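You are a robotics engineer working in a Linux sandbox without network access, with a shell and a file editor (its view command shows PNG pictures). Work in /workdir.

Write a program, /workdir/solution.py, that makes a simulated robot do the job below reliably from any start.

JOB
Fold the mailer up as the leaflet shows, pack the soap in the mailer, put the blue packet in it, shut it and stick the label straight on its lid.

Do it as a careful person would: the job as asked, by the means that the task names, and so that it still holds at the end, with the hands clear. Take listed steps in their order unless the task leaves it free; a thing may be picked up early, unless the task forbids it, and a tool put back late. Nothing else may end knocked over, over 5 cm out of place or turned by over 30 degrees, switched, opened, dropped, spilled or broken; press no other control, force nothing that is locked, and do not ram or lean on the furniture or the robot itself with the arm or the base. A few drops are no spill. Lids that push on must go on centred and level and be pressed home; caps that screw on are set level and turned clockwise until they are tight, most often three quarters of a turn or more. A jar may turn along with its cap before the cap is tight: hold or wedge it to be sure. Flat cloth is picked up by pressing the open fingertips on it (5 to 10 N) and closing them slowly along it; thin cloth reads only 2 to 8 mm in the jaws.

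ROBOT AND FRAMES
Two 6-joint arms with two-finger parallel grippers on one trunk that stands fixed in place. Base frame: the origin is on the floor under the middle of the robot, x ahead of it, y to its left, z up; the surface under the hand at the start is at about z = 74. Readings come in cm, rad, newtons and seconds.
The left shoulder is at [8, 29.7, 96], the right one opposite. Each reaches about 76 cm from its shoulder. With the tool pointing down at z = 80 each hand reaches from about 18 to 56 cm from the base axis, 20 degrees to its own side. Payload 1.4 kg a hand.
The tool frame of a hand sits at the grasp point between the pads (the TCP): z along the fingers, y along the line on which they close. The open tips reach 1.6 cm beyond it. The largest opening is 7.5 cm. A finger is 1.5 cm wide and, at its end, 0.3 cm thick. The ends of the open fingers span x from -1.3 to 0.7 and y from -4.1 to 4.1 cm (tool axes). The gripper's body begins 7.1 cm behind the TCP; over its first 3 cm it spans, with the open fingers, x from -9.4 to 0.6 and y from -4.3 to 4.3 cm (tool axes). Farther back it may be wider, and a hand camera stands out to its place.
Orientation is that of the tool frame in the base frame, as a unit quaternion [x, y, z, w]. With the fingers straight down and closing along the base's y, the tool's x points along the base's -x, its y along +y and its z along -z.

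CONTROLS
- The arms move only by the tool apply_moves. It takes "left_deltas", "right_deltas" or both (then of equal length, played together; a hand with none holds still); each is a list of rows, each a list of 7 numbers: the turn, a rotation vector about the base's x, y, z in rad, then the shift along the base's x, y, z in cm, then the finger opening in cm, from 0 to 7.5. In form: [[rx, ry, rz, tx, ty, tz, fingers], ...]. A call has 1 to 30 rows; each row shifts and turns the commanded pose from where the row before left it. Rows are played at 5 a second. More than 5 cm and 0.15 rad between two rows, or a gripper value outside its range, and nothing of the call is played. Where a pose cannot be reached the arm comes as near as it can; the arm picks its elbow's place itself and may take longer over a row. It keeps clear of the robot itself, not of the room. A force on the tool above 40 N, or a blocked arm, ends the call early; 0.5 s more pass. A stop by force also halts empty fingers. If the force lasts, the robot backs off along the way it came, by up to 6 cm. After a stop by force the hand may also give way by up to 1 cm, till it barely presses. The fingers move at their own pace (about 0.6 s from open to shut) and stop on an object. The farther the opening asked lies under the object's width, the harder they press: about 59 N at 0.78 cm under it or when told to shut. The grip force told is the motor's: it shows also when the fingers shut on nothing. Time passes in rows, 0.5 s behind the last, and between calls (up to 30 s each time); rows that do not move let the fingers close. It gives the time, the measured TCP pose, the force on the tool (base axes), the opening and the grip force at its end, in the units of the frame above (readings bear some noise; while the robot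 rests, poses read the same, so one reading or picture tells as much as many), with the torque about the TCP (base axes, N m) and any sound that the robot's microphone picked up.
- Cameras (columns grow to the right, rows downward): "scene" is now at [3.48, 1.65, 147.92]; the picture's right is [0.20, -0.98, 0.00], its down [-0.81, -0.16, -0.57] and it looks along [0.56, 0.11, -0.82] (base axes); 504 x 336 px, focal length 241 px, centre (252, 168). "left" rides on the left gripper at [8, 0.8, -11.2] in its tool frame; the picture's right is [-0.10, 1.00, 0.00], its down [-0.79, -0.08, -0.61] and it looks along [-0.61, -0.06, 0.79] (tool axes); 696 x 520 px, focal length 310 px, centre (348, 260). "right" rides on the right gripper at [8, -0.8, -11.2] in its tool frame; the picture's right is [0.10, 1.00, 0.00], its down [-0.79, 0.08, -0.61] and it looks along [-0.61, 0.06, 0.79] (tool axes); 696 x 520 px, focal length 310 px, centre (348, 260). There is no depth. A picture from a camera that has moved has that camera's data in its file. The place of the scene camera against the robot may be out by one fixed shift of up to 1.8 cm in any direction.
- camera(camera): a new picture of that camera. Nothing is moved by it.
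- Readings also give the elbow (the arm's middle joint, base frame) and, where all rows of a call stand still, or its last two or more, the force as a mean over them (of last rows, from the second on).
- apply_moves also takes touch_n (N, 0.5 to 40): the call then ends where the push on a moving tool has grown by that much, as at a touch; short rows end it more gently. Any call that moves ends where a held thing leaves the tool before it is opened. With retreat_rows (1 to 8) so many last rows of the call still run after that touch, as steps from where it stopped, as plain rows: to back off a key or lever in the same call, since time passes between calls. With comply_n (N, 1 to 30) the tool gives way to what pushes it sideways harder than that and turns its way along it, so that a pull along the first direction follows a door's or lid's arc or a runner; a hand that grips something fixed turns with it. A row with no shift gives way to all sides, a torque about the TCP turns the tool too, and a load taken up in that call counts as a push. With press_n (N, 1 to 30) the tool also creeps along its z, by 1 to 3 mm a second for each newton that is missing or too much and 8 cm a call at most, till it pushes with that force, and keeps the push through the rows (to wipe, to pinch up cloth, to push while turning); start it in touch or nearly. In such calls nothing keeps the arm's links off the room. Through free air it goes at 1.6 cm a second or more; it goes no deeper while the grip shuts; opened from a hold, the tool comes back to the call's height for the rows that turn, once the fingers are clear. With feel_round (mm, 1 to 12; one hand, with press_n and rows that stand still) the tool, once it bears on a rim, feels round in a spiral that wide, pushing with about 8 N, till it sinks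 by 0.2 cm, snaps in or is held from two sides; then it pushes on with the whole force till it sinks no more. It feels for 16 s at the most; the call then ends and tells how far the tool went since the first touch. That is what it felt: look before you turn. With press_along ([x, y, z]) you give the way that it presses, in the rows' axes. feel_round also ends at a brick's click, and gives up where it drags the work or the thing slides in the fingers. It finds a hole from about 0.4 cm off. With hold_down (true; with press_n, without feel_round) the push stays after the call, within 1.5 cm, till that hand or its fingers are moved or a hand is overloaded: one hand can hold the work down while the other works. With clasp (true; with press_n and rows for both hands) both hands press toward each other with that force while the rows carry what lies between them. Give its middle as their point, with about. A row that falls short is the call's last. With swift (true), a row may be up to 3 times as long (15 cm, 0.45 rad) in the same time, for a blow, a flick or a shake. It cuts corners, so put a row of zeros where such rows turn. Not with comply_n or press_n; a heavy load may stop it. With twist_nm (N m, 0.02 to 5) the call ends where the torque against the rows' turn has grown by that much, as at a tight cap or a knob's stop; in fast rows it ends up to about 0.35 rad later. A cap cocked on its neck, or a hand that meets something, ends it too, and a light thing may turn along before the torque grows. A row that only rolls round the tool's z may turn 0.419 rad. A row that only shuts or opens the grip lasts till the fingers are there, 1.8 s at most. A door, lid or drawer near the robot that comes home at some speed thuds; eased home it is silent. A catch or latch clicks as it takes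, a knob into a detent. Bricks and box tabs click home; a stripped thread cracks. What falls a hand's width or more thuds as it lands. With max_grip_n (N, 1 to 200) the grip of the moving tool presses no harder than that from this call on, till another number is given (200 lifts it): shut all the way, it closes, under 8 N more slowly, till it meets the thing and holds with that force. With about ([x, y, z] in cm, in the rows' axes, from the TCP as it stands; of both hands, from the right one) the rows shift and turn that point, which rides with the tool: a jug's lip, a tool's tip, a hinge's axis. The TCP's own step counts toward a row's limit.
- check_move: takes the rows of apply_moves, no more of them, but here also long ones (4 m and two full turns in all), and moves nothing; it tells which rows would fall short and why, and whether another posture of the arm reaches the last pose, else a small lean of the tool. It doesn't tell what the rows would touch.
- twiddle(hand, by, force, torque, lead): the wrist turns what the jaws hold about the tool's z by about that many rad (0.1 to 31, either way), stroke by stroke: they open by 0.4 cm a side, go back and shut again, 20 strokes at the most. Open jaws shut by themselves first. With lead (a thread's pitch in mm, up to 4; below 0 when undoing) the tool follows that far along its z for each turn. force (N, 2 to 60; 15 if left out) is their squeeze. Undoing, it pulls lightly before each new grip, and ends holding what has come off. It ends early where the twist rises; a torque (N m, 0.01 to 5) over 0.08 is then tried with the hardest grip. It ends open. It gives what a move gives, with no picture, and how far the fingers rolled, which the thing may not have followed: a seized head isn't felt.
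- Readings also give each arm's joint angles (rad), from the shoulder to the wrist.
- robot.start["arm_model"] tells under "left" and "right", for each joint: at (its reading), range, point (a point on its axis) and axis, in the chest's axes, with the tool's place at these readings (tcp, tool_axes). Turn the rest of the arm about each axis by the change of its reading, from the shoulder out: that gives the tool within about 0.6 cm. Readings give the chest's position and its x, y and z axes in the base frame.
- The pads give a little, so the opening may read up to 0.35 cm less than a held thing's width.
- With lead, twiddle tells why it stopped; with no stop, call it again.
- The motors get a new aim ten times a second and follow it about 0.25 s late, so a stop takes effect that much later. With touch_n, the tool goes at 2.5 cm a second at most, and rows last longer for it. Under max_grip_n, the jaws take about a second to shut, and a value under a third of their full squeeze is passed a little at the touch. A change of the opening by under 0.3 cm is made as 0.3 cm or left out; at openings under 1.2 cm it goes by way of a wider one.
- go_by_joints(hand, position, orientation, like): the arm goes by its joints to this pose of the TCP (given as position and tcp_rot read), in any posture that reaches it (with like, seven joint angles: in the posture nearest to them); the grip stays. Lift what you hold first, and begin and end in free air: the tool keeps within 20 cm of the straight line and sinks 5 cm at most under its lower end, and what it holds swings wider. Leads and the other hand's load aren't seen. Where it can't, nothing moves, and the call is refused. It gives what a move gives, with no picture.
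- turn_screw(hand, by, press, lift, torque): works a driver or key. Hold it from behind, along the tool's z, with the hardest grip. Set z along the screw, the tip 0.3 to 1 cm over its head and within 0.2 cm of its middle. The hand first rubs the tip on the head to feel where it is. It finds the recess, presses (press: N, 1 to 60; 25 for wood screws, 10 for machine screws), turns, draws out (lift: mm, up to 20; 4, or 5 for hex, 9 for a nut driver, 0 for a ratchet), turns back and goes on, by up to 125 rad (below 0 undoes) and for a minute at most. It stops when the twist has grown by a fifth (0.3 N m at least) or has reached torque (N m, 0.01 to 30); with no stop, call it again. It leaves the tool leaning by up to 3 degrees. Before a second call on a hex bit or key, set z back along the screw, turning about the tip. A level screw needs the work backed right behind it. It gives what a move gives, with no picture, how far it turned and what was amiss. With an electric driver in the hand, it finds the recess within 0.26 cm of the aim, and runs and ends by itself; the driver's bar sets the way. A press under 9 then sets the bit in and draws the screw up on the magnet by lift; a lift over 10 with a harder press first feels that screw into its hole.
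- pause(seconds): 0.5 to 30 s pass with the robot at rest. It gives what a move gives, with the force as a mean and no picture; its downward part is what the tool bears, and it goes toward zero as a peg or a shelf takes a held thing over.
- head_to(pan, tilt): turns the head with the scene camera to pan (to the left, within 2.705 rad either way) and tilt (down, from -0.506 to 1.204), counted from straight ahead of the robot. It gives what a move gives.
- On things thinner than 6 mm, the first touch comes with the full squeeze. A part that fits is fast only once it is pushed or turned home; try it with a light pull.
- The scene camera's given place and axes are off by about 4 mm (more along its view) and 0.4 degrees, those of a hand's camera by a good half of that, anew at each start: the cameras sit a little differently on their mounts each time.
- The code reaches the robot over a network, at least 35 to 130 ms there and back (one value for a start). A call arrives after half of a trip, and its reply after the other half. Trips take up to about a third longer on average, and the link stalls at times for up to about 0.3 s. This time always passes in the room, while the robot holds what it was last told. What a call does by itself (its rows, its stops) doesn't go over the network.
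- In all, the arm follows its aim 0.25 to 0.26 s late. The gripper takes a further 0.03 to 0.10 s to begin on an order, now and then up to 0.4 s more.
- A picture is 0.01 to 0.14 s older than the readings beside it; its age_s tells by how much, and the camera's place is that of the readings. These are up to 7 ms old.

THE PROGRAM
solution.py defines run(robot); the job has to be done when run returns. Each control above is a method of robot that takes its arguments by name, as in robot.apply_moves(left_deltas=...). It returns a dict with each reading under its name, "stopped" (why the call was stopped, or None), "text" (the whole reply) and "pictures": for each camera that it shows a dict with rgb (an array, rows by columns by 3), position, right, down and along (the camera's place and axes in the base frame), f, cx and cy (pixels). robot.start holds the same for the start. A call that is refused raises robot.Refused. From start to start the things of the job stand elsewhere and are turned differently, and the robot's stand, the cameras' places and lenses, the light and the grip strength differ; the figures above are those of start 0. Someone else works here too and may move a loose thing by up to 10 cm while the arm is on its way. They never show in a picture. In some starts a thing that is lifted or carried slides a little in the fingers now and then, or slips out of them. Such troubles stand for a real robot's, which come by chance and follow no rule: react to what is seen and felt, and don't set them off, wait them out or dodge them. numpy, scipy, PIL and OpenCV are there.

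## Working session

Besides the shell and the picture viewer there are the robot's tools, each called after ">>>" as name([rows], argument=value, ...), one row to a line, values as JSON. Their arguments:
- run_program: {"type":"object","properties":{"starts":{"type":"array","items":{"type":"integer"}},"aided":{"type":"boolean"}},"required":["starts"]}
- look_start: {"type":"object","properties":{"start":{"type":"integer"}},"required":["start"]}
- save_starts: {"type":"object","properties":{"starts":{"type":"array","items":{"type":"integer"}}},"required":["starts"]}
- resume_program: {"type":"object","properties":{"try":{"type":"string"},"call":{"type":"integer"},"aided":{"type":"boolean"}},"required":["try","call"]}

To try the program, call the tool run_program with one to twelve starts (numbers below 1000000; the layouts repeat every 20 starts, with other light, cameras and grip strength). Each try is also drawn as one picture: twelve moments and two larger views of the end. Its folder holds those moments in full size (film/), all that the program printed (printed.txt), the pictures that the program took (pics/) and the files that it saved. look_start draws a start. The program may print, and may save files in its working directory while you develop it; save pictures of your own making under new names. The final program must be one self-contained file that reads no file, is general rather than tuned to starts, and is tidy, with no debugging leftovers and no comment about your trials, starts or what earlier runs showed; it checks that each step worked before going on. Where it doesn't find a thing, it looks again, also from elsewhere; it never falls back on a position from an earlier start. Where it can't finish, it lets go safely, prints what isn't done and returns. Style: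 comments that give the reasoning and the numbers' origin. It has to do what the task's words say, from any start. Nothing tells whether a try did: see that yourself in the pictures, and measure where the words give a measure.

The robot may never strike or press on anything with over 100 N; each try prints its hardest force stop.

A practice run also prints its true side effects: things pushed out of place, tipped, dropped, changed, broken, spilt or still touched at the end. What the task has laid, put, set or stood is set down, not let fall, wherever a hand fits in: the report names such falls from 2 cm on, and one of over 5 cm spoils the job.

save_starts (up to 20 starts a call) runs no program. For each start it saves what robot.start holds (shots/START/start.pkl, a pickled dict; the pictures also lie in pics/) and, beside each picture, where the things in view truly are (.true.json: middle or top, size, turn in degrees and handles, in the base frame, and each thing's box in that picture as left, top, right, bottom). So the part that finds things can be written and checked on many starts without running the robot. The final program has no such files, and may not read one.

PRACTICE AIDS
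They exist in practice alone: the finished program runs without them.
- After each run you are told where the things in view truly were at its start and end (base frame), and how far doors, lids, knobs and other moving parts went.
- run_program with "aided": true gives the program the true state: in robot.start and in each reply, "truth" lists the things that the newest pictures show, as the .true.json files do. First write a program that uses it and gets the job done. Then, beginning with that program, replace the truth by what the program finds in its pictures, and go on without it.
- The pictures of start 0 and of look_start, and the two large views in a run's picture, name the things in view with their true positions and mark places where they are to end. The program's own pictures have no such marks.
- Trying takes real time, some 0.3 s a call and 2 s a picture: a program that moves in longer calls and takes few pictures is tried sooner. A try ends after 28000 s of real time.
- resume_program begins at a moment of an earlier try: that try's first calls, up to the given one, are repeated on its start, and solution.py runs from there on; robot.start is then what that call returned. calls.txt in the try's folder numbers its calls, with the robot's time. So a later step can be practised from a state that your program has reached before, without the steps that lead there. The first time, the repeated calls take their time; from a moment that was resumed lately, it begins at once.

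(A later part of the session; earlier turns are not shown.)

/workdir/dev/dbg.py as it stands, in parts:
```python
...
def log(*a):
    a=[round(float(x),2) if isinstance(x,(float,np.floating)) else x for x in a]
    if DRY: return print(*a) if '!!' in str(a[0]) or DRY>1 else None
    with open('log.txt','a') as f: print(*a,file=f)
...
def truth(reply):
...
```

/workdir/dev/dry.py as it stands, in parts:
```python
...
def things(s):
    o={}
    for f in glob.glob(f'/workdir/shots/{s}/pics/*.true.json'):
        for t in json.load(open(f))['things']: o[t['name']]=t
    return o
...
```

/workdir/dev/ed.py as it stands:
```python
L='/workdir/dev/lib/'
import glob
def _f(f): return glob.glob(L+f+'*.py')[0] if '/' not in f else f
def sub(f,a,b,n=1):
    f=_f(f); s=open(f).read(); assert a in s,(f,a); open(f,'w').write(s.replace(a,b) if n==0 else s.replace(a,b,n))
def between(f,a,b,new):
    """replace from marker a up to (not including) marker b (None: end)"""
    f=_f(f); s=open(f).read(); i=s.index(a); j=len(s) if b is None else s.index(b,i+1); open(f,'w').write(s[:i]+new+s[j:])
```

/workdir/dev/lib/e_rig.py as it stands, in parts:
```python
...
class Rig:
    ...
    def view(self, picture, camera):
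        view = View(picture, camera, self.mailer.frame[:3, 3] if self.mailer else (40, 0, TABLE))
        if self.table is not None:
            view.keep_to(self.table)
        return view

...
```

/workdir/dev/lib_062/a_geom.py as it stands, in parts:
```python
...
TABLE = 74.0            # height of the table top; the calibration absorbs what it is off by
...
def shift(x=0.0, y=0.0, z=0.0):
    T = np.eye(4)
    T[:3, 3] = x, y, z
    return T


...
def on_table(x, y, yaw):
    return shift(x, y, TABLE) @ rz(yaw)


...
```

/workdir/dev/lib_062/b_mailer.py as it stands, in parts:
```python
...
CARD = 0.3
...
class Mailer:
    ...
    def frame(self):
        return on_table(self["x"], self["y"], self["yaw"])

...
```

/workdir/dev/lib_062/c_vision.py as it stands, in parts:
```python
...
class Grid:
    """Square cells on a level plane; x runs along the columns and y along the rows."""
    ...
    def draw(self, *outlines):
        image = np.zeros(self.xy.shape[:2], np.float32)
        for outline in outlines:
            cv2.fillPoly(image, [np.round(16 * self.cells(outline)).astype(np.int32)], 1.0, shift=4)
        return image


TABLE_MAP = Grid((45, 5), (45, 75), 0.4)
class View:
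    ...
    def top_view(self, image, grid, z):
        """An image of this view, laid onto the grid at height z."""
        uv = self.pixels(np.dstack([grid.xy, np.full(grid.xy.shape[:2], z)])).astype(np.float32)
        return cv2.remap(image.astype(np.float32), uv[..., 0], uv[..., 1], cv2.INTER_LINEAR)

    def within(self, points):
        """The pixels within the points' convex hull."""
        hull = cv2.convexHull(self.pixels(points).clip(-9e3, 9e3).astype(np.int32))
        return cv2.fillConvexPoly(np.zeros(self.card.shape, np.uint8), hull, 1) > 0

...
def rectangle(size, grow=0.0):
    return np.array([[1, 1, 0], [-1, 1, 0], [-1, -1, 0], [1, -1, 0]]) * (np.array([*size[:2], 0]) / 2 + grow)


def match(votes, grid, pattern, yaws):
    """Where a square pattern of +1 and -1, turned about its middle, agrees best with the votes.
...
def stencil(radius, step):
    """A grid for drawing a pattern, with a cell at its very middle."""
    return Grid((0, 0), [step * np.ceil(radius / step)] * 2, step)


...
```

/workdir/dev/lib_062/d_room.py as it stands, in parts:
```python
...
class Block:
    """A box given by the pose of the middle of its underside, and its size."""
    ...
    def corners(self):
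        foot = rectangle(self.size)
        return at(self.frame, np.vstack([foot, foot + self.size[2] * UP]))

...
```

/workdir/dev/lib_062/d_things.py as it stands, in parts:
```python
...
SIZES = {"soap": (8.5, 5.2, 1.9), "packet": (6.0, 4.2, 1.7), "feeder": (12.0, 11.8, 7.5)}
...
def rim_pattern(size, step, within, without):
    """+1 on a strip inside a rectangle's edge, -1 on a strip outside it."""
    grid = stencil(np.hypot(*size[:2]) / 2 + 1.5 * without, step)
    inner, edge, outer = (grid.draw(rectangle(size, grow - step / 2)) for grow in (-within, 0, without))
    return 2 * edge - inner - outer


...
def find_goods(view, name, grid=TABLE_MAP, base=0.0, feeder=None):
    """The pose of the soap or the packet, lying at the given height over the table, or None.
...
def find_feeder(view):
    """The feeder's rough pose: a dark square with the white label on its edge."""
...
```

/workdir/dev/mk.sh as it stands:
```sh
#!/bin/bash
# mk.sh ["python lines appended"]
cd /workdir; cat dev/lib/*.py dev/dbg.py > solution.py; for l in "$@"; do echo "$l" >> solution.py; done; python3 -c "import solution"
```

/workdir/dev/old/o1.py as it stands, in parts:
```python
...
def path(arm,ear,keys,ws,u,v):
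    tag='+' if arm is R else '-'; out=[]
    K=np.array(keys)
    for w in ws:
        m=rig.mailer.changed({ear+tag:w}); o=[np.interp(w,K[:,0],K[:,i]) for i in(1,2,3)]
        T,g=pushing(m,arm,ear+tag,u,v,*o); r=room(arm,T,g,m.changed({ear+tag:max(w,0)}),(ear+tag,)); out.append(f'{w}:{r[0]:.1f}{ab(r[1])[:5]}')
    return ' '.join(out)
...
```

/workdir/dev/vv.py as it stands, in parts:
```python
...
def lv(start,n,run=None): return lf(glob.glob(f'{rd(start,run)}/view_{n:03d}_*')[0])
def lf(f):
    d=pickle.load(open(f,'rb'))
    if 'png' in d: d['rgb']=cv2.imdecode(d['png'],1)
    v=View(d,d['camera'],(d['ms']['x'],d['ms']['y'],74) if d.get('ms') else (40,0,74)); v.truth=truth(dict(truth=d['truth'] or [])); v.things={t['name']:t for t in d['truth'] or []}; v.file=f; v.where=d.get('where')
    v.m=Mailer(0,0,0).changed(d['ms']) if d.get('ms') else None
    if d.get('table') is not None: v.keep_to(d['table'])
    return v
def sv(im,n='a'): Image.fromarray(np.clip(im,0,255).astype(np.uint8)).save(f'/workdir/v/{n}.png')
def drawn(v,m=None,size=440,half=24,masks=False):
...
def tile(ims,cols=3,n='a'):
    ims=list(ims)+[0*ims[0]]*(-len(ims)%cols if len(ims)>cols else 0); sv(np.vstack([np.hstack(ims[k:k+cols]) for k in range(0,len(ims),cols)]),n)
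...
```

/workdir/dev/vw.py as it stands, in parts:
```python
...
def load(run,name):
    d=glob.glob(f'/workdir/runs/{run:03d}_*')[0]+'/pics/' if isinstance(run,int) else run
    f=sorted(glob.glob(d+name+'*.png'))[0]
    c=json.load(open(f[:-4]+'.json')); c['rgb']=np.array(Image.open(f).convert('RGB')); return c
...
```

```bash
cd /workdir && for s in 70 78; do dev/lg $s 2-3 130 | grep -E 'lift_lid|!!|DONE'; done; dev/lg 77 3 200 062
```

```text
   SEE lift_lid:10 139s x=33.8(+1.4) y=4.9(-0.3) yaw=-62(-0.6) mis=0.000 0s |
291 lift_lid:20 move L e-1.2,1.9,0.1 F-4,7,8 |
295 lift_lid:21 move L e-0.7,1.7,-0.5 F-0,4,-1 |
299 lift_lid:22 move L e-0.3,1.7,-0.6 F2,6,-0 | back=23 lid=13
301 lift_lid:23 move L | back=4 lid=-1
310 lift_lid:24 move L e0.1,0.6,-0.5 | back=61 lid=12
315 lift_lid:26 move L | back=26 lid=1
   SEE lift_lid:29 152s x=34.1(+1.4) y=5.1(-0.3) yaw=-64(-0.4) back=26(+1) mis=0.000 0s |
317 lift_lid:30 lift_off R e0.0,0.1,-2.5 |
DONE x=32.4 y=4.9 yaw=-98.0 back=26 front=85 tilt=25 z=2.1
DONE x=31.9 y=4.9 yaw=-98.0 back=81 front=85
   SEE lift_lid:10 111s x=34.4(+0.6) y=5.4(-0.3) yaw=-62(-0.5) mis=0.008 0s |
228 lift_lid:20 move L e-1.1,1.6,0.2 F-5,7,5 |
232 lift_lid:21 move L e-0.8,1.5,-0.4 F0,4,-1 |
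236 lift_lid:22 move L e-0.5,1.6,-0.4 F1,4,-2 | back=24 lid=12
238 lift_lid:23 move L | back=4 lid=-1
247 lift_lid:24 move L e-0.2,0.5,-0.4 | back=61 lid=11
252 lift_lid:26 move L | back=26 lid=1
   SEE lift_lid:29 123s x=34.6(+0.7) y=5.4(-0.3) yaw=-63(-0.6) back=27(+0) mis=0.009 0s |
253 lift_lid:30 lift_off R e0.1,0.2,-2.3 |
DONE x=31.6 y=5.7 yaw=-93.0 back=24 front=84 tilt=24 z=2.1
DONE x=31.1 y=5.7 yaw=-93.0 back=82 front=84 lid=4
STEP 3 folding the back wall call 126 t=265 real=380
   SEE see_walls:2 127s,128r x=28.7(-1.3) y=13.5(+0.3) yaw=-86(-0.4) front=82(-3) back=22(-2) rock=22(-2) mis=0.000 1s |
276 hold:6 go R | x=29.5 tilt=0 z=0.1
   TEXT stopped in row 4 (right hand): the force on the tool passed its limit at 42 N (the readings are from after the stop); the commanded pose is now the measured one
277 hold:7 press R F-3,-4,13 |
   SEE fold_back:8 134s,135r x=28.3(-1.2) y=12.9(-0.2) yaw=-87(-0.4) front=83(-1) back=22(-2) mis=0.000 0s |
285 fold_back:10 move L | x=22.4 y=12.0 yaw=-63 lid=5 back=90
300 fold_back:12 move L | lid=1 back=48
   SEE fold_back:14 140s,141r x=21.1(-1.1) y=11.7(-0.2) yaw=-63(-1.1) front=84(+0) back=23(-25) mis=0.001 1s |
302 fold_back:15 lift_off R e-0.2,-0.1,-0.4 |
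!! TROUBLE 3 the back wall did not stay up ['fold_back'] x=22.4 y=12.0 yaw=-63.0 back=48 front=84
STEP 3 folding the back wall call 144 t=310 real=447
   SEE see_walls:2 145s x=21.2(-1.0) y=12.1(+0.1) yaw=-63(-0.5) front=79 back=49 rock=0(+0) mis=0.000 0s |
327 hold:7 press R e-0.0,0.0,-0.4 F-2,-4,22 |
   SEE fold_back:8 151s x=21.3(-1.0) y=12.1(+0.2) yaw=-63(-0.4) front=78(-5) back=49(+1) mis=0.000 0s |
   !! left trunk -3.6 fold_back:10 move
335 fold_back:10 move L e3.8,0.2,1.9 F7,3,6 | lid=-1 wing-=-23 back=125 wing+=-22
   !! left trunk -2.8 fold_back:12 move
349 fold_back:12 move L e1.4,0.6,1.9 | wing-=-11 lid=1 wing+=-10 back=71
   SEE fold_back:14 156s x=21.3(-0.9) y=12.3(+0.3) yaw=-63(-1.0) front=75 back=72(+1) mis=0.000 0s |
351 fold_back:15 lift_off R e-0.1,-0.0,-1.1 |
DONE x=22.4 y=12.0 yaw=-63.0 back=71 front=84 wing+=-10 wing-=-11
```

```bash
cd /workdir && grep -h 'press [LR]' runs/062_*/log.txt | cut -c1-70 | awk '{print $2,$4,$5,$6}' | sort | tr '\n' ';' | cut -c1-2500; echo; dev/lg 76 8f 190 062; dev/lg 76 0 300 062 | grep -E 'SITES|BLOCKS'; dev/lg 63 9 190 062; dev/lg 61 1 170 062 | head -40
```

```text
hold:7 R F-3,-4,13 |;hold:7 R e-0.0,-0.2,-0.6 F-4,-4,28;hold:7 R e-0.0,0.0,-0.4 F-2,-4,22;hold:7 R e-0.0,0.0,-0.6 F-4,-5,28;hold:7 R e-0.1,-0.0,-0.7 F-4,-3,29;hold:7 R e-0.1,-0.0,-0.8 F0,-1,26;hold:7 R e-0.1,-0.1,-0.7 F-3,-4,29;hold:7 R e-0.1,-0.2,-0.6 F-3,-4,28;hold:7 R e-0.1,-0.2,-0.7 F-3,-4,28;hold:7 R e-0.1,0.0,-0.6 F-3,-4,28;hold:7 R e-0.1,0.0,-0.7 F-3,-5,27;hold:7 R e-0.2,-0.1,-0.4 F2,-3,26;hold:7 R e-0.2,-0.1,-0.5 F-3,-4,28;hold:7 R e-0.2,-0.1,-0.7 F-3,-4,28;hold:7 R e-0.2,-0.1,-0.7 F-3,-4,29;hold:7 R e-0.2,-0.1,-0.8 F-0,-2,28;hold:7 R e-0.2,-0.1,-0.8 F-2,-3,29;hold:7 R e-0.2,-0.2,-0.7 F2,-2,28;hold:7 R e-0.2,0.1,-0.9 F-3,-4,28;hold:7 R e-0.3,-0.0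,-0.4 F2,-4,25;hold:7 R e-0.3,-0.0,-0.6 F0,-3,25;hold:7 R e-0.3,-0.1,-0.6 F2,-2,25;hold:7 R e-0.3,-0.1,-0.8 F-0,-3,28;hold:7 R e-0.3,0.0,-0.4 F2,-1,26;hold:7 R e-0.3,0.0,-0.5 F2,-2,25;hold:7 R e-0.4,-0.1,-0.4 F2,-3,24;hold:7 R e-0.4,-0.1,-0.4 F2,-3,25;hold:7 R e-0.4,-0.1,-0.6 F-3,-3,28;hold:7 R e-0.5,-0.1,-0.3 F2,-4,26;hold:7 R e0.0,-0.2,-0.6 F-1,-3,28;hold:7 R e0.0,0.1,-0.5 F-1,-3,26;hold:7 R e0.0,0.1,-0.8 F-1,-4,29;lay_label:25 L F-1,2,6 |;lay_label:25 L F0,0,6 |;lay_label:25 L F2,-0,7 |;lay_label:25 L F2,-1,7 |;lay_label:25 L F2,2,6 |;lay_label:25 L F2,2,7 |;lay_label:25 L F2,2,8 |;lay_label:25 L F3,-0,7 |;

STEP 8 packing the soap call 295 t=563 real=1037
   SEE pack:3 296s x=39.2(-0.4) y=3.7(+0.2) yaw=-52(+0.2) lid=-1 mis=0.012 0s |
   FIND goods soap 297s 0.24 None |
   FIND goods soap 298s 0.46 [ 34.7  26.6 145.5] |
!! TROUBLE 8 no room for the left hand ['<lambda>', 'pack', 'pick_up', 'draw_near', 'choose'] x=39.6 y=3.6 yaw=-52.3 back=89 be+=90 be-=90 front=88 fe+=90 fe-=90 inner+=99 inner-=100 rim+=82
SITES lift=34,3,-60 walls=32,-1,-99 ears-=39,-2,-90 ears+=39,-2,-90 side+=39,-2,-90 side-=40,-2,-94 pack=39,4,-52 flaps=39,4,-90 wing=39,4,-90 shut=40,6,-90
BLOCKS feeder=36,-42,-96/12x12x8 soap=25,-54,-2/8x5x2 packet=44,39,18/6x4x2 thing 1=76,-6,-89/44x25x30 thing 2=35,23,-90/3x3x6 thing 3=42,58,-90/22x24x6 thing 4=31,78,-90/3x4x6 thing 5=44,79,-90/1x2x6 thing 6=49,79,-90/1x3x6
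STEP 9 packing the blue packet call 345 t=653 real=1112
   SEE pack:3 347s x=39.7(+0.5) y=4.2(-0.3) yaw=-52(-0.3) lid=-1 mis=0.012 0s |
   FIND goods packet 348s 0.02 None |
   FIND goods packet 349s 0.76 [ 36.5  36.6 113. ] |
   FIND goods packet 351l 0.85 [ 36.   36.8 113.5] |
   FIND goods packet 353l 0.88 [ 36.1  37.  114. ] |
672 pick_up:24 follow L g5.93 |
673 pick_up:28 go L g5.93 | packet=34.8,36.2,78.3,-66,0
   TEXT heard: thud
   TEXT stopped in row 10 (left hand): the held thing left the tool; the comma
680 pack:9 travel L | packet=31.4,22,74.8,-85,0
   SEE pack:11 361s,362l x=39.6(+0.4) y=4.1(-0.4) yaw=-52(-0.2) lid=-2(-2) mis=0.010 0s |
!! TROUBLE 9 the packet slipped out of the fingers ['<lambda>', 'pack', 'set_down'] x=39.1 y=4.4 yaw=-51.9 back=89 be+=90 be-=90 front=88 fe+=90 fe-=90 inner+=100 inner-=100 rim+=80 rim-=80 
STEP 9 packing the blue packet call 366 t=690 real=1148
   SEE pack:3 367s x=39.7(+0.5) y=4.2(-0.3) yaw=-52(-0.3) lid=-1 mis=0.013 0s |
   FIND goods packet 368s 0.02 None |
   FIND goods packet 369s 0.78 [32.2 21.8 95.5] |
!! TROUBLE 9 the wing- is in the left hand's way ['<lambda>', 'pack', 'pick_up', 'travel', 'route'] x=39.1 y=4.4 yaw=-51.9 back=89 be+=90 be-=90 front=88 fe+=90 fe-=90 inner+=100 inner-=100 
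STEP 9 packing the blue packet call 370 t=691 real=1150
   SEE pack:3 371s x=39.7(+0.5) y=4.2(-0.3) yaw=-52(-0.3) lid=-1 mis=0.013 0s |
   FIND goods packet 372s 0.02 None |
   FIND goods packet 373s 0.79 [32.2 21.8 95.5] |
!! TROUBLE 9 the wing- is in the left hand's way ['<lambda>', 'pack', 'pick_up', 'travel', 'route'] x=39.1 y=4.4 yaw=-51.9 back=89 be+=90 be-=90 front=88 fe+=90 fe-=90 inner+=100 inner-=100 
GAVE UP
STEP 1 making room call 40 t=81 real=96
   SEE make_room:3 41s x=39.0(-0.9) y=11.3(+0.7) yaw=82(+1.0) mis=0.029 0s |
   FIND goods soap 42s 0.7 [33.8 49.2 86.5] |
   FIND goods packet 43s 0.68 [30.8 34.4 36. ] |
   FIND goods packet 45l 0.88 [30.6 34.4 36.5] |
97 pick_up:24 follow L g5.91 |
98 pick_up:28 go L g5.91 | packet=31.5,34.5,78.3,35,0
100 make_room:15 travel L g5.91 | packet=46.4,41.8,78.6,44,0
101 set_down:3 settle L g5.91 |
104 set_down:7 feel L g5.91 | packet=46.5,42.1,74.9,45,0
105 set_down:7 feel L g5.91 |
   FIND goods packet 59s 0.68 [45.3 43.  47.5] |
DONE x=39.9 y=10.6 yaw=81.0
```

```bash
cd /workdir && dev/lg 76 0-1 170 062 | grep -E 'FIND'; ls runs/062_start76/view_0[34]*; cat dev/vv.py | head -40; grep -n 'class View' -A62 dev/lib/c_vision.py; dev/lg 61 8-9 170 062 | grep -B12 -A3 TROUBLE
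```

```text
   FIND feeder  38s 0.9 [ 35.7 -42.1 -96. ] |
   FIND goods soap 39s 0.45 [ 24.7 -54.1  -1.5] |
   FIND goods packet 40s 0.66 [43.8 38.7 17.5] |
   FIND goods soap 42s 0.43 [ 24.7 -54.2  -4.5] |
   FIND goods packet 43s 0.69 [43.8 38.7 15.5] |
runs/062_start76/view_030_right.pkl
runs/062_start76/view_032_right.pkl
runs/062_start76/view_034_right.pkl
runs/062_start76/view_036_scene.pkl
runs/062_start76/view_037_scene.pkl
runs/062_start76/view_038_scene.pkl
runs/062_start76/view_039_scene.pkl
runs/062_start76/view_040_scene.pkl
runs/062_start76/view_041_scene.pkl
runs/062_start76/view_042_scene.pkl
runs/062_start76/view_043_scene.pkl
runs/062_start76/view_044_scene.pkl
runs/062_start76/view_048_scene.pkl
runs/062_start76/view_049_left.pkl
import sys;sys.path.insert(0,'/workdir')
from solution import *
import glob
from PIL import Image
def rd(start,run=None): return sorted(glob.glob(f'/workdir/runs/{run:03d}_start{start}' if run else f'/workdir/runs/*_start{start}'))[-1]
def lv(start,n,run=None): return lf(glob.glob(f'{rd(start,run)}/view_{n:03d}_*')[0])
def lf(f):
    d=pickle.load(open(f,'rb'))
    if 'png' in d: d['rgb']=cv2.imdecode(d['png'],1)
    v=View(d,d['camera'],(d['ms']['x'],d['ms']['y'],74) if d.get('ms') else (40,0,74)); v.truth=truth(dict(truth=d['truth'] or [])); v.things={t['name']:t for t in d['truth'] or []}; v.file=f; v.where=d.get('where')
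    v.m=Mailer(0,0,0).changed(d['ms']) if d.get('ms') else None
    if d.get('table') is not None: v.keep_to(d['table'])
    return v
def sv(im,n='a'): Image.fromarray(np.clip(im,0,255).astype(np.uint8)).save(f'/workdir/v/{n}.png')
def drawn(v,m=None,size=440,half=24,masks=False):
    im=v.rgb.copy(); m=m or v.m
    if masks: im=0.5*im+127*np.dstack([v.card|v.pale,v.table|v.pale,v.blue|v.pale])
    if 'scene' in v.file and m is not None and half:
        c=v.pixels(m.frame[:3,3]+[3,0,4]); r=half*v.f/np.linalg.norm(v.camera[:3,3]-m.frame[:3,3]); k=size/2/r; o=np.array([size/2,size*3/8])-k*c
    else: k=size/im.shape[1]; o=np.zeros(2)
    im=cv2.warpAffine(im,np.array([[k,0,o[0]],[0,k,o[1]]]),(size,size*3//4),flags=cv2.INTER_CUBIC).clip(0,255).astype(np.uint8)
    v.to=lambda p:(16*(k*v.pixels(p)+o)).clip(-3e4,3e4).astype(np.int32)
    return im
def lines(v,im,m,col=(0,255,255)):
    for name,T in m.placements().items(): cv2.polylines(im,[v.to(at(T,facing(PANELS[name][2],T,v.camera)))],True,col,1,cv2.LINE_AA,4)
    return im
def tile(ims,cols=3,n='a'):
    ims=list(ims)+[0*ims[0]]*(-len(ims)%cols if len(ims)>cols else 0); sv(np.vstack([np.hstack(ims[k:k+cols]) for k in range(0,len(ims),cols)]),n)
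if __name__=='__main__':
    # vv.py START[:RUN] n n ... [m] [l] [sSIZE] [cCOLS]
    s,*r=map(int,sys.argv[1].split(':')); ims=[]; A=sys.argv[2:]; opt=lambda c,d:next((int(a[1:]) for a in A if a[0]==c),d)
    for n in [int(a) for a in A if a.isdigit()]:
        v=lv(s,n,*r); im=drawn(v,size=opt('s',440),half=opt('h',24),masks='m' in A)
        if 'l' in A: lines(v,im,v.m)
        if 'scene' not in v.file: im=np.ascontiguousarray(im[::-1,::-1])
        cv2.putText(im,str(n),(2,14),0,.5,(255,255,0),1); ims.append(im)
    tile(ims,opt('c',3))
24:class View:
25-    """A picture, the pose of the camera that took it, and its pixels sorted by colour."""
26-
27-    def __init__(self, picture, camera, subject):
28-        self.rgb = np.asarray(picture["rgb"], np.float32)
29-        self.camera = camera
30-        self.f = picture["f"]
31-        self.pixel = np.linalg.norm(camera[:3, 3] - subject) / self.f       # its size at the subject
32-        self.centre = np.array([picture["cx"], picture["cy"]]) - 0.5
33-        soft = cv2.GaussianBlur(self.rgb, (0, 0), 0.7)
34-        self.warmth = soft[..., 0] - soft[..., 2]
35-        # Colours are log ratios to green, which takes out shade, counted from those of the teal
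36-        # table top, which takes out the camera's cast. As (red, blue), card then reads about
37-        # (0.49, -0.26), greys (0.3, 0), the soap's cream (0.33, -0.1) and the packet (0, 0.7).
38-        red, green, blue = np.moveaxis(np.log(soft + 3), 2, 0)
39-        red, blue = red - green, blue - green
40-        teal = (red < -0.15) & (np.abs(blue + 0.09) < 0.2) & (soft[..., 1] > 35)
41-        zero = [np.median(c[teal]) for c in (red, green, blue)] if teal.mean() > 0.02 else (-0.28, 4.7, -0.09)
42-        red, self.light, blue = red - zero[0], green - zero[1], blue - zero[2]
43-        self.table = (red < 0.14) & (np.abs(blue) < 0.2) & (soft[..., 1] > 14)
44-        self.card = (0.88 * red - 0.47 * blue > 0.44) & (blue < -0.12) & (red < 0.95)
45-        self.blue = (blue > 0.3) & (soft[..., 2] > 35)
46-        plain = ~(self.table | self.card | self.blue) & (red < 0.7)
47-        self.dark = plain & (self.light < -0.25)
48-        self.pale = plain & ~self.dark
49-
50-    @cached_property
51-    def votes(self):
52-        """+1 on card and -1 on the table, but nothing on the blurred pixels at their borders."""
53-        card, table = (cv2.erode(mask.astype(np.float32), np.ones((3, 3))) for mask in (self.card, self.table))
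54-        return card - table
55-
56-    def pixels(self, points, camera=None):
57-        p = at(inv(self.camera if camera is None else camera), points)
58-        return p[..., :2] / np.maximum(p[..., 2:], 0.1) * self.f + self.centre
59-
60-    def shows(self, point):
61-        return bool(np.all(np.abs(self.pixels(point) - self.centre) < self.centre))
62-
63-    def on_level(self, pixels, z):
64-        """Where the rays through these pixels meet the level plane at height z."""
65-        flat = (np.asarray(pixels, float) - self.centre) / self.f
66-        rays = np.concatenate([flat, np.ones_like(flat[..., :1])], -1) @ self.camera[:3, :3].T
67-        return self.camera[:3, 3] + rays * (z - self.camera[2, 3]) / np.minimum(rays[..., 2:], -1e-3)
68-
69-    def top_view(self, image, grid, z):
70-        """An image of this view, laid onto the grid at height z."""
71-        uv = self.pixels(np.dstack([grid.xy, np.full(grid.xy.shape[:2], z)])).astype(np.float32)
72-        return cv2.remap(image.astype(np.float32), uv[..., 0], uv[..., 1], cv2.INTER_LINEAR)
73-
74-    def within(self, points):
75-        """The pixels within the points' convex hull."""
76-        hull = cv2.convexHull(self.pixels(points).clip(-9e3, 9e3).astype(np.int32))
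77-        return cv2.fillConvexPoly(np.zeros(self.card.shape, np.uint8), hull, 1) > 0
78-
79-    def keep_to(self, outline):
80-        """Take no notice of what is not over the table: the room's floor has the colour of card."""
81-        pixels = np.dstack(np.indices(self.card.shape)[::-1])
82-        top, high = (cv2.remap(TABLE_MAP.draw(outline), TABLE_MAP.cells(self.on_level(pixels, TABLE + z)),
83-                               None, cv2.INTER_NEAREST) > 0 for z in (0, 8))
84-        self.card &= top
85-        for mask in (self.blue, self.dark, self.pale):
86-            mask &= top | high
STEP 8 packing the soap call 319 t=589 real=1038
   SEE pack:3 320s x=39.2(-0.7) y=3.7(+0.6) yaw=-52(+0.9) lid=1 mis=0.051 0s |
   FIND goods soap 321s 0.24 None |
   FIND goods soap 322s 0.71 [33.9 49.3 87. ] |
   FIND goods soap 324l 0.9 [33.7 49.5 86.5] |
   FIND goods soap 326l 0.9 [33.6 49.6 86.5] |
594 pick_up:21 settle L | soap=29.9,49.1,74.9,85,0
!! TROUBLE 8 a finger came down on the soap ['<lambda>', 'pack', 'pick_up'] x=40.1 y=3.1 yaw=-53.1 back=88 be+=90 be-=90 front=88 fe+=90 fe-=90 inner+=100 inner-=100 lid=
STEP 8 packing the soap call 333 t=602 real=1053
   SEE pack:3 334s x=39.3(-0.6) y=3.8(+0.7) yaw=-52(+1.0) lid=2 mis=0.049 0s |
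   FIND goods soap 335s 0.24 None |
```

```bash
cd /workdir && cat > /tmp/a.py <<'EOF'
import sys; sys.path.insert(0,'/workdir/dev')
from vv import *
v=lv(76,39,62)
tile([drawn(v,size=700,half=0),drawn(v,size=700,half=0,masks=True)],2)
print(v.things.get('soap'))
EOF
python3 /tmp/a.py
```

```text
{'name': 'soap', 'centre': [33.6, 25.2, 74.9], 'size': [8.5, 5.2, 1.9], 'yaw': 144.0, 'tilt': 0, 'foot_top_z': [74.0, 75.9]}
```

View /workdir/v/a.png

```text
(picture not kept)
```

```bash
cd /workdir && sed -n 1,23p dev/lib/c_vision.py; grep -n 'def stencil' -A32 dev/lib/c_vision.py; ls shots | tr '\n' ' '; cat > /tmp/a.py <<'EOF'
import sys; sys.path.insert(0,'/workdir/dev')
from vv import *
ims=[]
for s,n in ((76,39),(76,298),(61,42),(61,324),(70,39),(64,39)):
    v=lv(s,n,62); t=v.things['soap']; g=Grid(t['centre'][:2],(7.5,7.5),0.07)
    ims.append(np.vstack([v.top_view(v.rgb,g,75.9),v.top_view(255*np.dstack([v.card|v.pale,v.table|v.pale,v.blue|v.pale]),g,75.9)]))
sv(np.hstack(ims))
EOF
python3 /tmp/a.py
```

```text
# --------------------------------------------------------------------------- seeing

class Grid:
    """Square cells on a level plane; x runs along the columns and y along the rows."""

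    def __init__(self, middle, half, step):
        self.step = step
        self.origin = np.asarray(middle[:2], float) - half
        self.xy = np.dstack(np.meshgrid(*(np.arange(0, 2 * h, step) for h in half))) + self.origin

    def cells(self, points):
        return ((np.asarray(points)[..., :2] - self.origin) / self.step).astype(np.float32)

    def draw(self, *outlines):
        image = np.zeros(self.xy.shape[:2], np.float32)
        for outline in outlines:
            cv2.fillPoly(image, [np.round(16 * self.cells(outline)).astype(np.int32)], 1.0, shift=4)
        return image


TABLE_MAP = Grid((45, 5), (45, 75), 0.4)


128:def stencil(radius, step):
129-    """A grid for drawing a pattern, with a cell at its very middle."""
130-    return Grid((0, 0), [step * np.ceil(radius / step)] * 2, step)
131-
132-
133-def find_blank(view):
134-    """Match the flat blank's shape to the card-coloured part of a top view."""
135-    votes = view.top_view(1.0 * view.card - view.table, TABLE_MAP, TABLE + CARD)
136-    shape = stencil(29, TABLE_MAP.step).draw(*(outline for _, _, outline in PANELS.values()))
137-    band = np.ones((11, 11))            # only 2 cm to either side of the outline count
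138-    score, place = match(votes, TABLE_MAP, 2 * shape - cv2.erode(shape, band) - cv2.dilate(shape, band),
139-                         range(-180, 180, 3))
140-    return Mailer(*place) if score > 0.45 else None
141-
142-
143-def _edge_samples():
144-    """For each panel, points 6 mm apart along its outline and their outward normals."""
145-    samples = {}
146-    for name, (_, _, outline) in PANELS.items():
147-        points, normals = [], []
148-        for a, b in zip(outline, np.roll(outline, -1, 0)):
149-            count = int(np.linalg.norm(b - a) / 0.6)
150-            if count > 1:
151-                points += [a + (b - a) * (k + 0.5) / count for k in range(count)]
152-                normals += [unit([b[1] - a[1], a[0] - b[0], 0])] * count
153-        samples[name] = np.c_[points, np.zeros(len(points))], np.array(normals)
154-    return samples
155-
156-
157-EDGE_SAMPLES = _edge_samples()
158-
159-
160-class Outline:
0 1 10 11 12 13 14 15 16 17 18 19 2 3 4 5 6 7 8 9 
```

View /workdir/v/a.png

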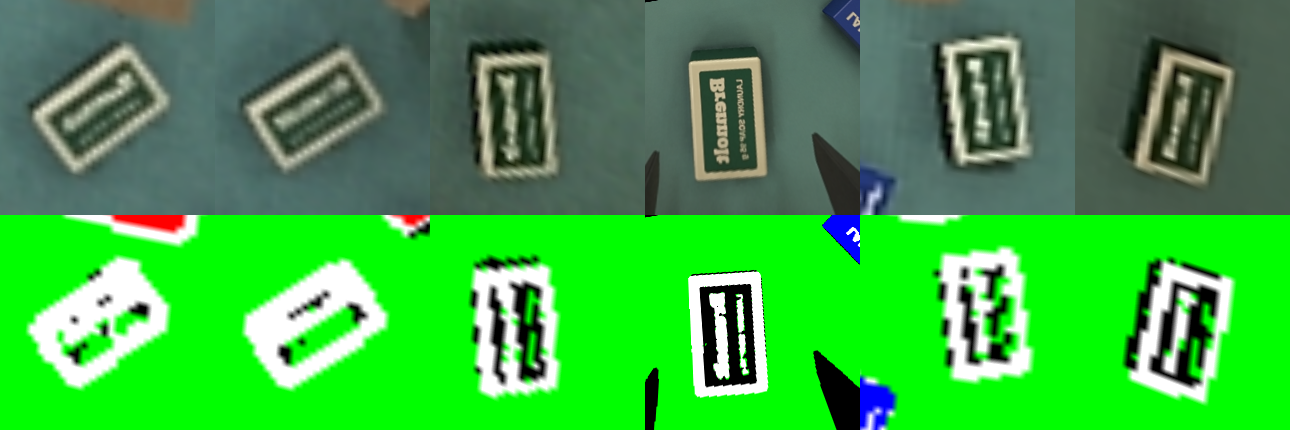

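```bash
cd /workdir && grep -n 'def match' -A16 dev/lib/c_vision.py; cat > dev/t7.py <<'EOF'
"""goods finder on stored views: true score, error, best false score"""
import sys; sys.path.insert(0,'/workdir/dev')
from vv import *
import os
fs=[]
if os.path.exists('/tmp/fs.pkl') and 'new' not in sys.argv: fs=pickle.load(open('/tmp/fs.pkl','rb'))
else:
    seen=set()
    for f in sorted(glob.glob('/workdir/runs/*/view_*.pkl'))[::-1]:
        if int(f.split('/')[-2][:3])<50: continue
        d=pickle.load(open(f,'rb')); w=(d.get('where') or '').split(':')[0]
        if w in('look_for','pick_up','pack') and d.get('table') is not None and d['truth']:
            key=(f.split('/')[-2][4:],(d.get('where') or '').split()[0],f[-9:],d['ms']['back']>45,tuple(round(t['centre'][1]/10) for t in d['truth'] if t['name'] in('soap','blue packet')))
            if key not in seen and 'see' not in d['where']: seen.add(key); fs.append(f)
    pickle.dump(fs,open('/tmp/fs.pkl','wb'))
R={}
for f in fs:
    v=lf(f); fd=v.things.get('label feeder'); lb=v.things.get('label')
    feeder=find_feeder(v) if 'scene' in f else None; feeder=None if feeder is None else Block(feeder,SIZES['feeder'])
    off=np.array([v.m['x']-v.truth['x'],v.m['y']-v.truth['y']]) if 'x' in v.truth else np.zeros(2)
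    for name,tn in(('soap','soap'),('packet','blue packet')):
        t=v.things.get(tn)
        if not t or t['centre'][2]>76: continue
        p=np.array(t['centre'][:2])+off; inside=np.linalg.norm(p-v.m.frame[:2,3])<9
        if 'scene' not in f and np.linalg.norm(p-v.camera[:2,3])>16: continue
        grid=Grid(v.m.frame[:2,3],(12,12),.25) if inside else TABLE_MAP if 'scene' in f else Grid(p,(16,16),.25)
        r=find_goods(v,name,grid,CARD*inside,feeder=None if inside else feeder); s=v.score
        err=99 if r is None else np.linalg.norm(r[:2,3]-p)
        w=lf(f); hide=w.within(Block(on_table(*p,t['yaw']),np.array(SIZES[name])+[3,3,0]).corners()); w.pale&=~hide; w.blue&=~hide; w.light[hide]=0
        q=find_goods(w,name,grid,CARD*inside,feeder=None if inside else feeder)
        R.setdefault((name,'scene' if 'scene' in f else 'hand',bool(inside)),[]).append((s,err,w.score,f[14:-4]))
for k,r in sorted(R.items()):
    print(k,len(r),'true',np.percentile([x[0] for x in r],[0,10,50]),min(r)[3],'err',np.percentile([x[1] for x in r],[50,90,100]),max(r,key=lambda x:x[1])[3],'false',np.percentile([x[2] for x in r],[50,90,100]),max(r,key=lambda x:x[2])[3])
EOF
time python3 dev/t7.py
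```

```text
111:def match(votes, grid, pattern, yaws):
112-    """Where a square pattern of +1 and -1, turned about its middle, agrees best with the votes.
113-
114-    Returns the agreement (1 at best) and (x, y, yaw).
115-    """
116-    pattern = pattern / np.where(pattern > 0, 2 * pattern[pattern > 0].sum(), -2 * pattern[pattern < 0].sum())
117-    half = len(pattern) // 2
118-    votes = cv2.copyMakeBorder(votes, half, half, half, half, cv2.BORDER_CONSTANT, value=0)
119-    found = []
120-    for yaw in yaws:
121-        turned = cv2.warpAffine(pattern.astype(np.float32),
122-                                cv2.getRotationMatrix2D((half, half), -float(yaw), 1), pattern.shape)
123-        _, score, _, cell = cv2.minMaxLoc(cv2.matchTemplate(votes, turned, cv2.TM_CCORR))
124-        found.append((score, (*(grid.origin + grid.step * np.array(cell)), yaw)))
125-    return max(found)
126-
127-
('packet', 'hand', False) 56 true [0.02 0.65 0.86] 058_start29/view_378_left err [ 0.49  1.1  99.  ] 062_start65/view_319_left false [0.02 0.02 0.02] 062_start78/view_368_left
('packet', 'hand', True) 16 true [0.58 0.63 0.72] 057_start34/view_321_left err [0.54 0.72 2.01] 057_start34/view_321_left false [0.02 0.02 0.02] 062_start78/view_385_left
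('packet', 'scene', False) 164 true [0.53 0.63 0.69] 058_start27/view_055_scene err [0.27 0.54 1.13] 060_start42/view_129_scene false [0.02 0.02 0.02] 062_start78/view_364_scene
('packet', 'scene', True) 14 true [0.02 0.02 0.02] 058_start24/view_488_scene err [99. 99. 99.] 062_start78/view_525_scene false [0.02 0.02 0.02] 062_start78/view_525_scene
('soap', 'hand', False) 45 true [0.01 0.33 0.81] 057_start34/view_064_left err [ 0.58 99.   99.  ] 062_start78/view_047_left false [0.12 0.41 0.72] 062_start72/view_369_left
('soap', 'hand', True) 35 true [0.33 0.35 0.62] 062_start61/view_382_left err [ 0.44 99.   99.  ] 062_start78/view_385_left false [0.1  0.26 0.44] 058_start24/view_306_left
('soap', 'scene', False) 116 true [0.43 0.52 0.63] 062_start76/view_043_scene err [ 0.25  0.72 80.06] 062_start76/view_043_scene false [0.42 0.6  0.64] 062_start68/view_060_scene
('soap', 'scene', True) 67 true [0.3  0.35 0.61] 060_start57/view_511_scene err [ 0.16 99.   99.  ] 062_start78/view_525_scene false [0.26 0.35 0.38] 060_start40/view_504_scene
real	1m54.657s
user	1m47.684s
sys	0m3.897s
```

```bash
cd /workdir && cat > /tmp/e.py <<'EOF'
import sys; sys.path.insert(0,'/workdir/dev')
from ed import *
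between('d_t',"def rim_pattern","def find_feeder",'''def rim_pattern(size, step, within, without, hollow=False):
    """+1 on a strip inside a rectangle's edge, and -1 on a strip outside it; if hollow, on one inside too."""
    grid = stencil(np.hypot(*size[:2]) / 2 + 1.5 * without, step)
    core, inner, edge, outer = (grid.draw(rectangle(size, grow - step / 2))
                                for grow in (-within - 0.5 * hollow, -within, 0, without))
    return 2 * edge - 2 * inner + core - outer


def find_rectangle(top_view, size, grid, yaws, hollow=False):
    """Match a rectangle to the votes that top_view(grid) gives: roughly first, then finely."""
    _, (x, y, yaw) = match(top_view(grid), grid, rim_pattern(size, grid.step, 0.7, 1.2, hollow), yaws)
    grid = Grid((x, y), (7.5, 7.5), 0.07)
    pattern = rim_pattern(size, grid.step, 0.6 if hollow else 0.45, 0.6, hollow)
    score, place = match(top_view(grid), grid, pattern, yaw + np.arange(-7, 7.1, 0.5))
    return score, on_table(*place)


def find_goods(view, name, grid=TABLE_MAP, base=0.0, feeder=None):
    """The pose of the soap or the packet, lying at the given height over the table, or None.

    Given the feeder, the white label on it is not taken for the soap.
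    """
    top = TABLE + base + SIZES[name][2]
    pale = view.pale if feeder is None else view.pale & ~view.within(feeder.corners())

    def soap(grid):
        # Its cream border, 0.6 cm wide, is brighter than the green panel and than what it lies on.
        light = view.top_view(view.light, grid, top)
        ridge = 10 * (light - cv2.GaussianBlur(light, (0, 0), 0.5 / grid.step))
        return np.clip(ridge, -1, view.top_view(pale, grid, top))

    def packet(grid):
        # Print and glare on it are pale, so pale counts where blue is next to it.
        span = 2 * int(1.5 * view.f / (view.camera[2, 3] - top)) + 1
        mask = view.blue | pale & (cv2.blur(view.blue.astype(np.float32), (span, span)) > 0.04)
        mask = cv2.morphologyEx(mask.astype(np.uint8), cv2.MORPH_CLOSE, np.ones((span, span)))
        # Its sides are blue too; only its footprint is covered at both heights.
        return 2 * np.minimum(view.top_view(mask, grid, top), view.top_view(mask, grid, TABLE + base)) - 1

    score, place = find_rectangle(soap if name == "soap" else packet, SIZES[name], grid, range(0, 180, 6), name == "soap")
    view.score = score
    return shift(z=base) @ place if score > 0.42 else None


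''')
EOF
python3 /tmp/e.py && dev/mk.sh && sed -i "s|^for k,r in sorted(R.items()):|pickle.dump(R,open('/tmp/R.pkl','wb'))\nfor k,r in sorted(R.items()):|" dev/t7.py && time python3 dev/t7.py | grep soap; python3 -c "
import pickle
R=pickle.load(open('/tmp/R.pkl','rb'))
for k,r in sorted(R.items()):
    print(k,[(round(x[0],2),x[3].replace('start','').replace('/view','')) for x in sorted(r)[:9] if x[0]<.55])"
```

```text
('soap', 'hand', False) 45 true [0.13 0.26 0.62] 057_start34/view_064_left err [ 0.6 99.  99. ] 062_start78/view_047_left false [0.17 0.23 0.32] 060_start50/view_387_left
('soap', 'hand', True) 35 true [0.36 0.38 0.64] 062_start72/view_415_left err [ 0.36 99.   99.  ] 062_start78/view_385_left false [0.15 0.21 0.24] 062_start73/view_315_left
('soap', 'scene', False) 116 true [0.53 0.58 0.66] 060_start55/view_336_scene err [0.26 0.65 1.34] 060_start42/view_129_scene false [0.23 0.32 0.37] 062_start68/view_348_scene
('soap', 'scene', True) 67 true [0.09 0.13 0.62] 062_start78/view_525_scene err [ 0.1 99.  99. ] 062_start78/view_525_scene false [0.12 0.14 0.16] 062_start61/view_528_scene
('packet', 'hand', False) [(0.02, '058_29_378_left'), (0.02, '060_55_340_left'), (0.23, '060_50_387_left'), (0.33, '062_65_319_left'), (0.37, '058_29_046_left')]
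('packet', 'hand', True) []
('packet', 'scene', False) [(0.53, '058_27_055_scene')]
('packet', 'scene', True) [(0.02, '058_24_488_scene'), (0.02, '059_31_519_scene'), (0.02, '060_46_592_scene'), (0.02, '060_47_452_scene'), (0.02, '060_55_531_scene'), (0.02, '060_59_520_scene'), (0.02, '062_61_528_scene'), (0.02, '062_62_470_scene'), (0.02, '062_64_522_scene')]
('soap', 'hand', False) [(0.13, '057_34_064_left'), (0.15, '060_58_047_left'), (0.15, '062_78_047_left'), (0.21, '062_61_045_left'), (0.24, '058_29_063_left'), (0.28, '057_21_047_left'), (0.37, '062_77_062_left'), (0.39, '060_57_065_left'), (0.39, '060_55_340_left')]
('soap', 'hand', True) [(0.36, '062_72_415_left'), (0.36, '062_68_395_left'), (0.37, '062_61_382_left'), (0.37, '062_64_377_left'), (0.38, '062_62_327_left'), (0.38, '062_78_385_left'), (0.39, '062_65_363_left'), (0.4, '060_55_385_left'), (0.4, '060_46_472_left')]
('soap', 'scene', False) [(0.53, '060_55_336_scene'), (0.53, '060_55_335_scene'), (0.55, '058_37_073_scene'), (0.55, '058_37_058_scene'), (0.55, '062_77_042_scene')]
('soap', 'scene', True) [(0.09, '062_78_525_scene'), (0.1, '058_24_488_scene'), (0.12, '060_40_504_scene'), (0.12, '062_65_504_scene'), (0.12, '062_73_457_scene'), (0.12, '060_55_531_scene'), (0.12, '062_68_538_scene'), (0.13, '062_62_470_scene'), (0.13, '057_34_497_scene')]
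real	1m49.563s
user	1m47.445s
sys	0m2.897s
```

```bash
cd /workdir && python3 - <<'EOF'
import pickle,re,numpy as np
R=pickle.load(open('/tmp/R.pkl','rb'))
for k,r in sorted(R.items()):
    o=[]
    for x in r:
        d,v=x[3].split('/'); n=int(v[5:8])
        if re.search(rf'FIND goods {k[0]} {n}[ls]',open(f'runs/{d}/log.txt').read()): o.append(x)
    if o: print(k,len(o),[(round(x[0],2),x[3].replace('start','').replace('/view','')) for x in sorted(o)[:3]],'err',np.round(np.percentile([x[1] for x in o],[50,90,100]),2),max(o,key=lambda x:x[1])[3])
EOF
```

```text
('packet', 'hand', False) 45 [(0.65, '060_50_430_left'), (0.81, '060_48_047_left'), (0.82, '060_50_068_left')] err [0.48 0.85 1.28] 060_start59/view_380_left
('packet', 'hand', True) 16 [(0.58, '057_34_321_left'), (0.61, '058_29_416_left'), (0.64, '058_24_329_left')] err [0.54 0.72 2.01] 057_start34/view_321_left
('packet', 'scene', False) 103 [(0.53, '058_27_055_scene'), (0.56, '057_22_043_scene'), (0.56, '060_55_043_scene')] err [0.26 0.54 0.87] 060_start52/view_076_scene
('soap', 'hand', False) 37 [(0.39, '060_55_340_left'), (0.42, '062_70_047_left'), (0.44, '058_31_046_left')] err [ 0.55  1.17 99.  ] 060_start55/view_340_left
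('soap', 'hand', True) 21 [(0.6, '058_31_372_left'), (0.6, '060_59_371_left'), (0.64, '060_47_296_left')] err [0.22 0.44 0.57] 060_start59/view_371_left
('soap', 'scene', False) 60 [(0.53, '060_55_336_scene'), (0.53, '060_55_335_scene'), (0.55, '062_77_042_scene')] err [0.24 0.63 0.93] 062_start61/view_336_scene
```

```bash
cd /workdir && cat > /tmp/a.py <<'EOF'
import sys; sys.path.insert(0,'/workdir/dev')
from vv import *
ims=[]
for r,s,n in ((60,55,340),(62,70,47),(58,31,46),(60,55,336)):
    v=lv(s,n,r); t=v.things['soap']; g=Grid(t['centre'][:2],(7.5,7.5),0.07)
    light=v.top_view(v.light,g,75.9); ridge=np.clip(10*(light-cv2.GaussianBlur(light,(0,0),.5/.07)),-1,1)
    ims.append(np.vstack([v.top_view(v.rgb,g,75.9),v.top_view(255*np.dstack([v.card|v.pale,v.table|v.pale,v.blue|v.pale]),g,75.9),np.dstack([127+127*ridge]*3)]))
sv(np.hstack(ims))
EOF
python3 /tmp/a.py
```

```text
(no output)
```

View /workdir/v/a.png

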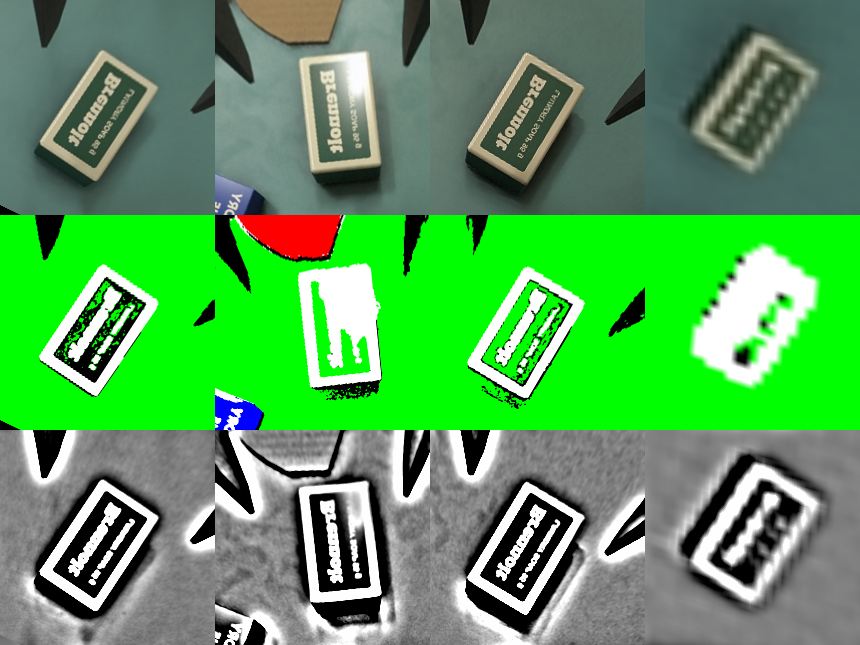

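```bash
cd /workdir && cat > /tmp/a.py <<'EOF'
import sys; sys.path.insert(0,'/workdir/dev')
from vv import *
R=pickle.load(open('/tmp/R.pkl','rb'))
for k,r in sorted(R.items()):
  if k[0]!='soap' or k[1]=='scene': continue
  for x in r[::2]:
    d,v=x[3].split('/'); n=int(v[5:8])
    if not re.search(rf'FIND goods soap {n}[ls]',open(f'runs/{d}/log.txt').read()): continue
    v=lf(f'/workdir/runs/{x[3]}.pkl'); t=v.things['soap']; g=Grid(t['centre'][:2],(7.5,7.5),0.07); z=75.9+CARD*k[2]
    light=v.top_view(v.light,g,z); ridge=np.clip(10*(light-cv2.GaussianBlur(light,(0,0),.5/.07)),-1,v.top_view(v.pale,g,z))
    yaw=match(ridge,g,rim_pattern((8.2,4.9),.07,.6,.6,True),t['yaw']+np.arange(-6,7))[1][2]
    b=max((match(ridge,g,rim_pattern((a,c),.07,w,.4,True),[yaw])[0],a,c,w) for a in np.arange(7.5,8.9,.1) for c in np.arange(4.3,5.5,.1) for w in(.45,.55,.65))
    print(x[3],t['size'],np.round(b,2),round(v.camera[2,3]-74,1))
EOF
python3 /tmp/a.py | sed 's/start//;s/.view//'
```

```text
062_78_344_left [8.5, 5.2, 1.9] [0.89 8.2  5.   0.65] 18.9
062_76_306_left [8.5, 5.2, 1.9] [0.86 8.4  5.   0.65] 13.0
062_72_369_left [8.5, 5.2, 1.9] [0.86 8.5  5.   0.65] 17.2
062_70_047_left [8.5, 5.2, 1.9] [0.77 8.1  4.9  0.65] 16.9
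062_65_319_left [8.5, 5.2, 1.9] [0.88 8.2  4.9  0.65] 16.8
062_63_327_left [8.5, 5.2, 1.9] [0.87 8.2  5.   0.65] 16.7
062_62_283_left [8.5, 5.2, 1.9] [0.87 8.3  5.   0.65] 16.6
060_59_046_left [8.5, 5.2, 1.9] [0.89 8.2  5.   0.65] 16.8
060_55_340_left [8.5, 5.2, 1.9] [0.89 8.1  4.9  0.65] 16.3
060_50_387_left [8.5, 5.2, 1.9] [0.9  8.3  5.   0.65] 20.8
060_47_280_left [8.5, 5.2, 1.9] [0.88 8.3  5.   0.65] 20.8
060_46_048_left [8.5, 5.2, 1.9] [0.89 8.4  5.   0.65] 16.4
058_37_046_left [8.5, 5.2, 1.9] [0.85 8.3  5.1  0.65] 16.6
058_31_046_left [8.5, 5.2, 1.9] [0.88 8.1  4.9  0.65] 16.3
058_29_360_left [8.5, 5.2, 1.9] [0.9  8.3  5.   0.65] 19.6
058_29_046_left [8.5, 5.2, 1.9] [0.89 8.4  5.   0.65] 16.8
057_34_286_left [8.5, 5.2, 1.9] [0.91 8.2  5.   0.65] 16.5
057_34_046_left [8.5, 5.2, 1.9] [0.88 8.2  5.   0.65] 18.8
062_63_345_left [8.5, 5.2, 1.9] [0.86 8.4  5.   0.65] 19.1
062_62_301_left [8.5, 5.2, 1.9] [0.86 8.4  5.   0.65] 18.8
062_61_359_left [8.5, 5.2, 1.9] [0.87 8.4  5.   0.65] 18.5
060_59_371_left [8.5, 5.2, 1.9] [0.87 8.2  5.   0.65] 19.7
060_57_346_left [8.5, 5.2, 1.9] [0.86 8.3  5.   0.65] 19.2
060_55_357_left [8.5, 5.2, 1.9] [0.85 8.3  5.   0.65] 19.0
060_40_334_left [8.5, 5.2, 1.9] [0.81 8.4  5.   0.65] 19.4
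058_31_372_left [8.5, 5.2, 1.9] [0.77 8.3  5.   0.65] 20.6
057_34_299_left [8.5, 5.2, 1.9] [0.82 8.4  5.   0.65] 18.3
```

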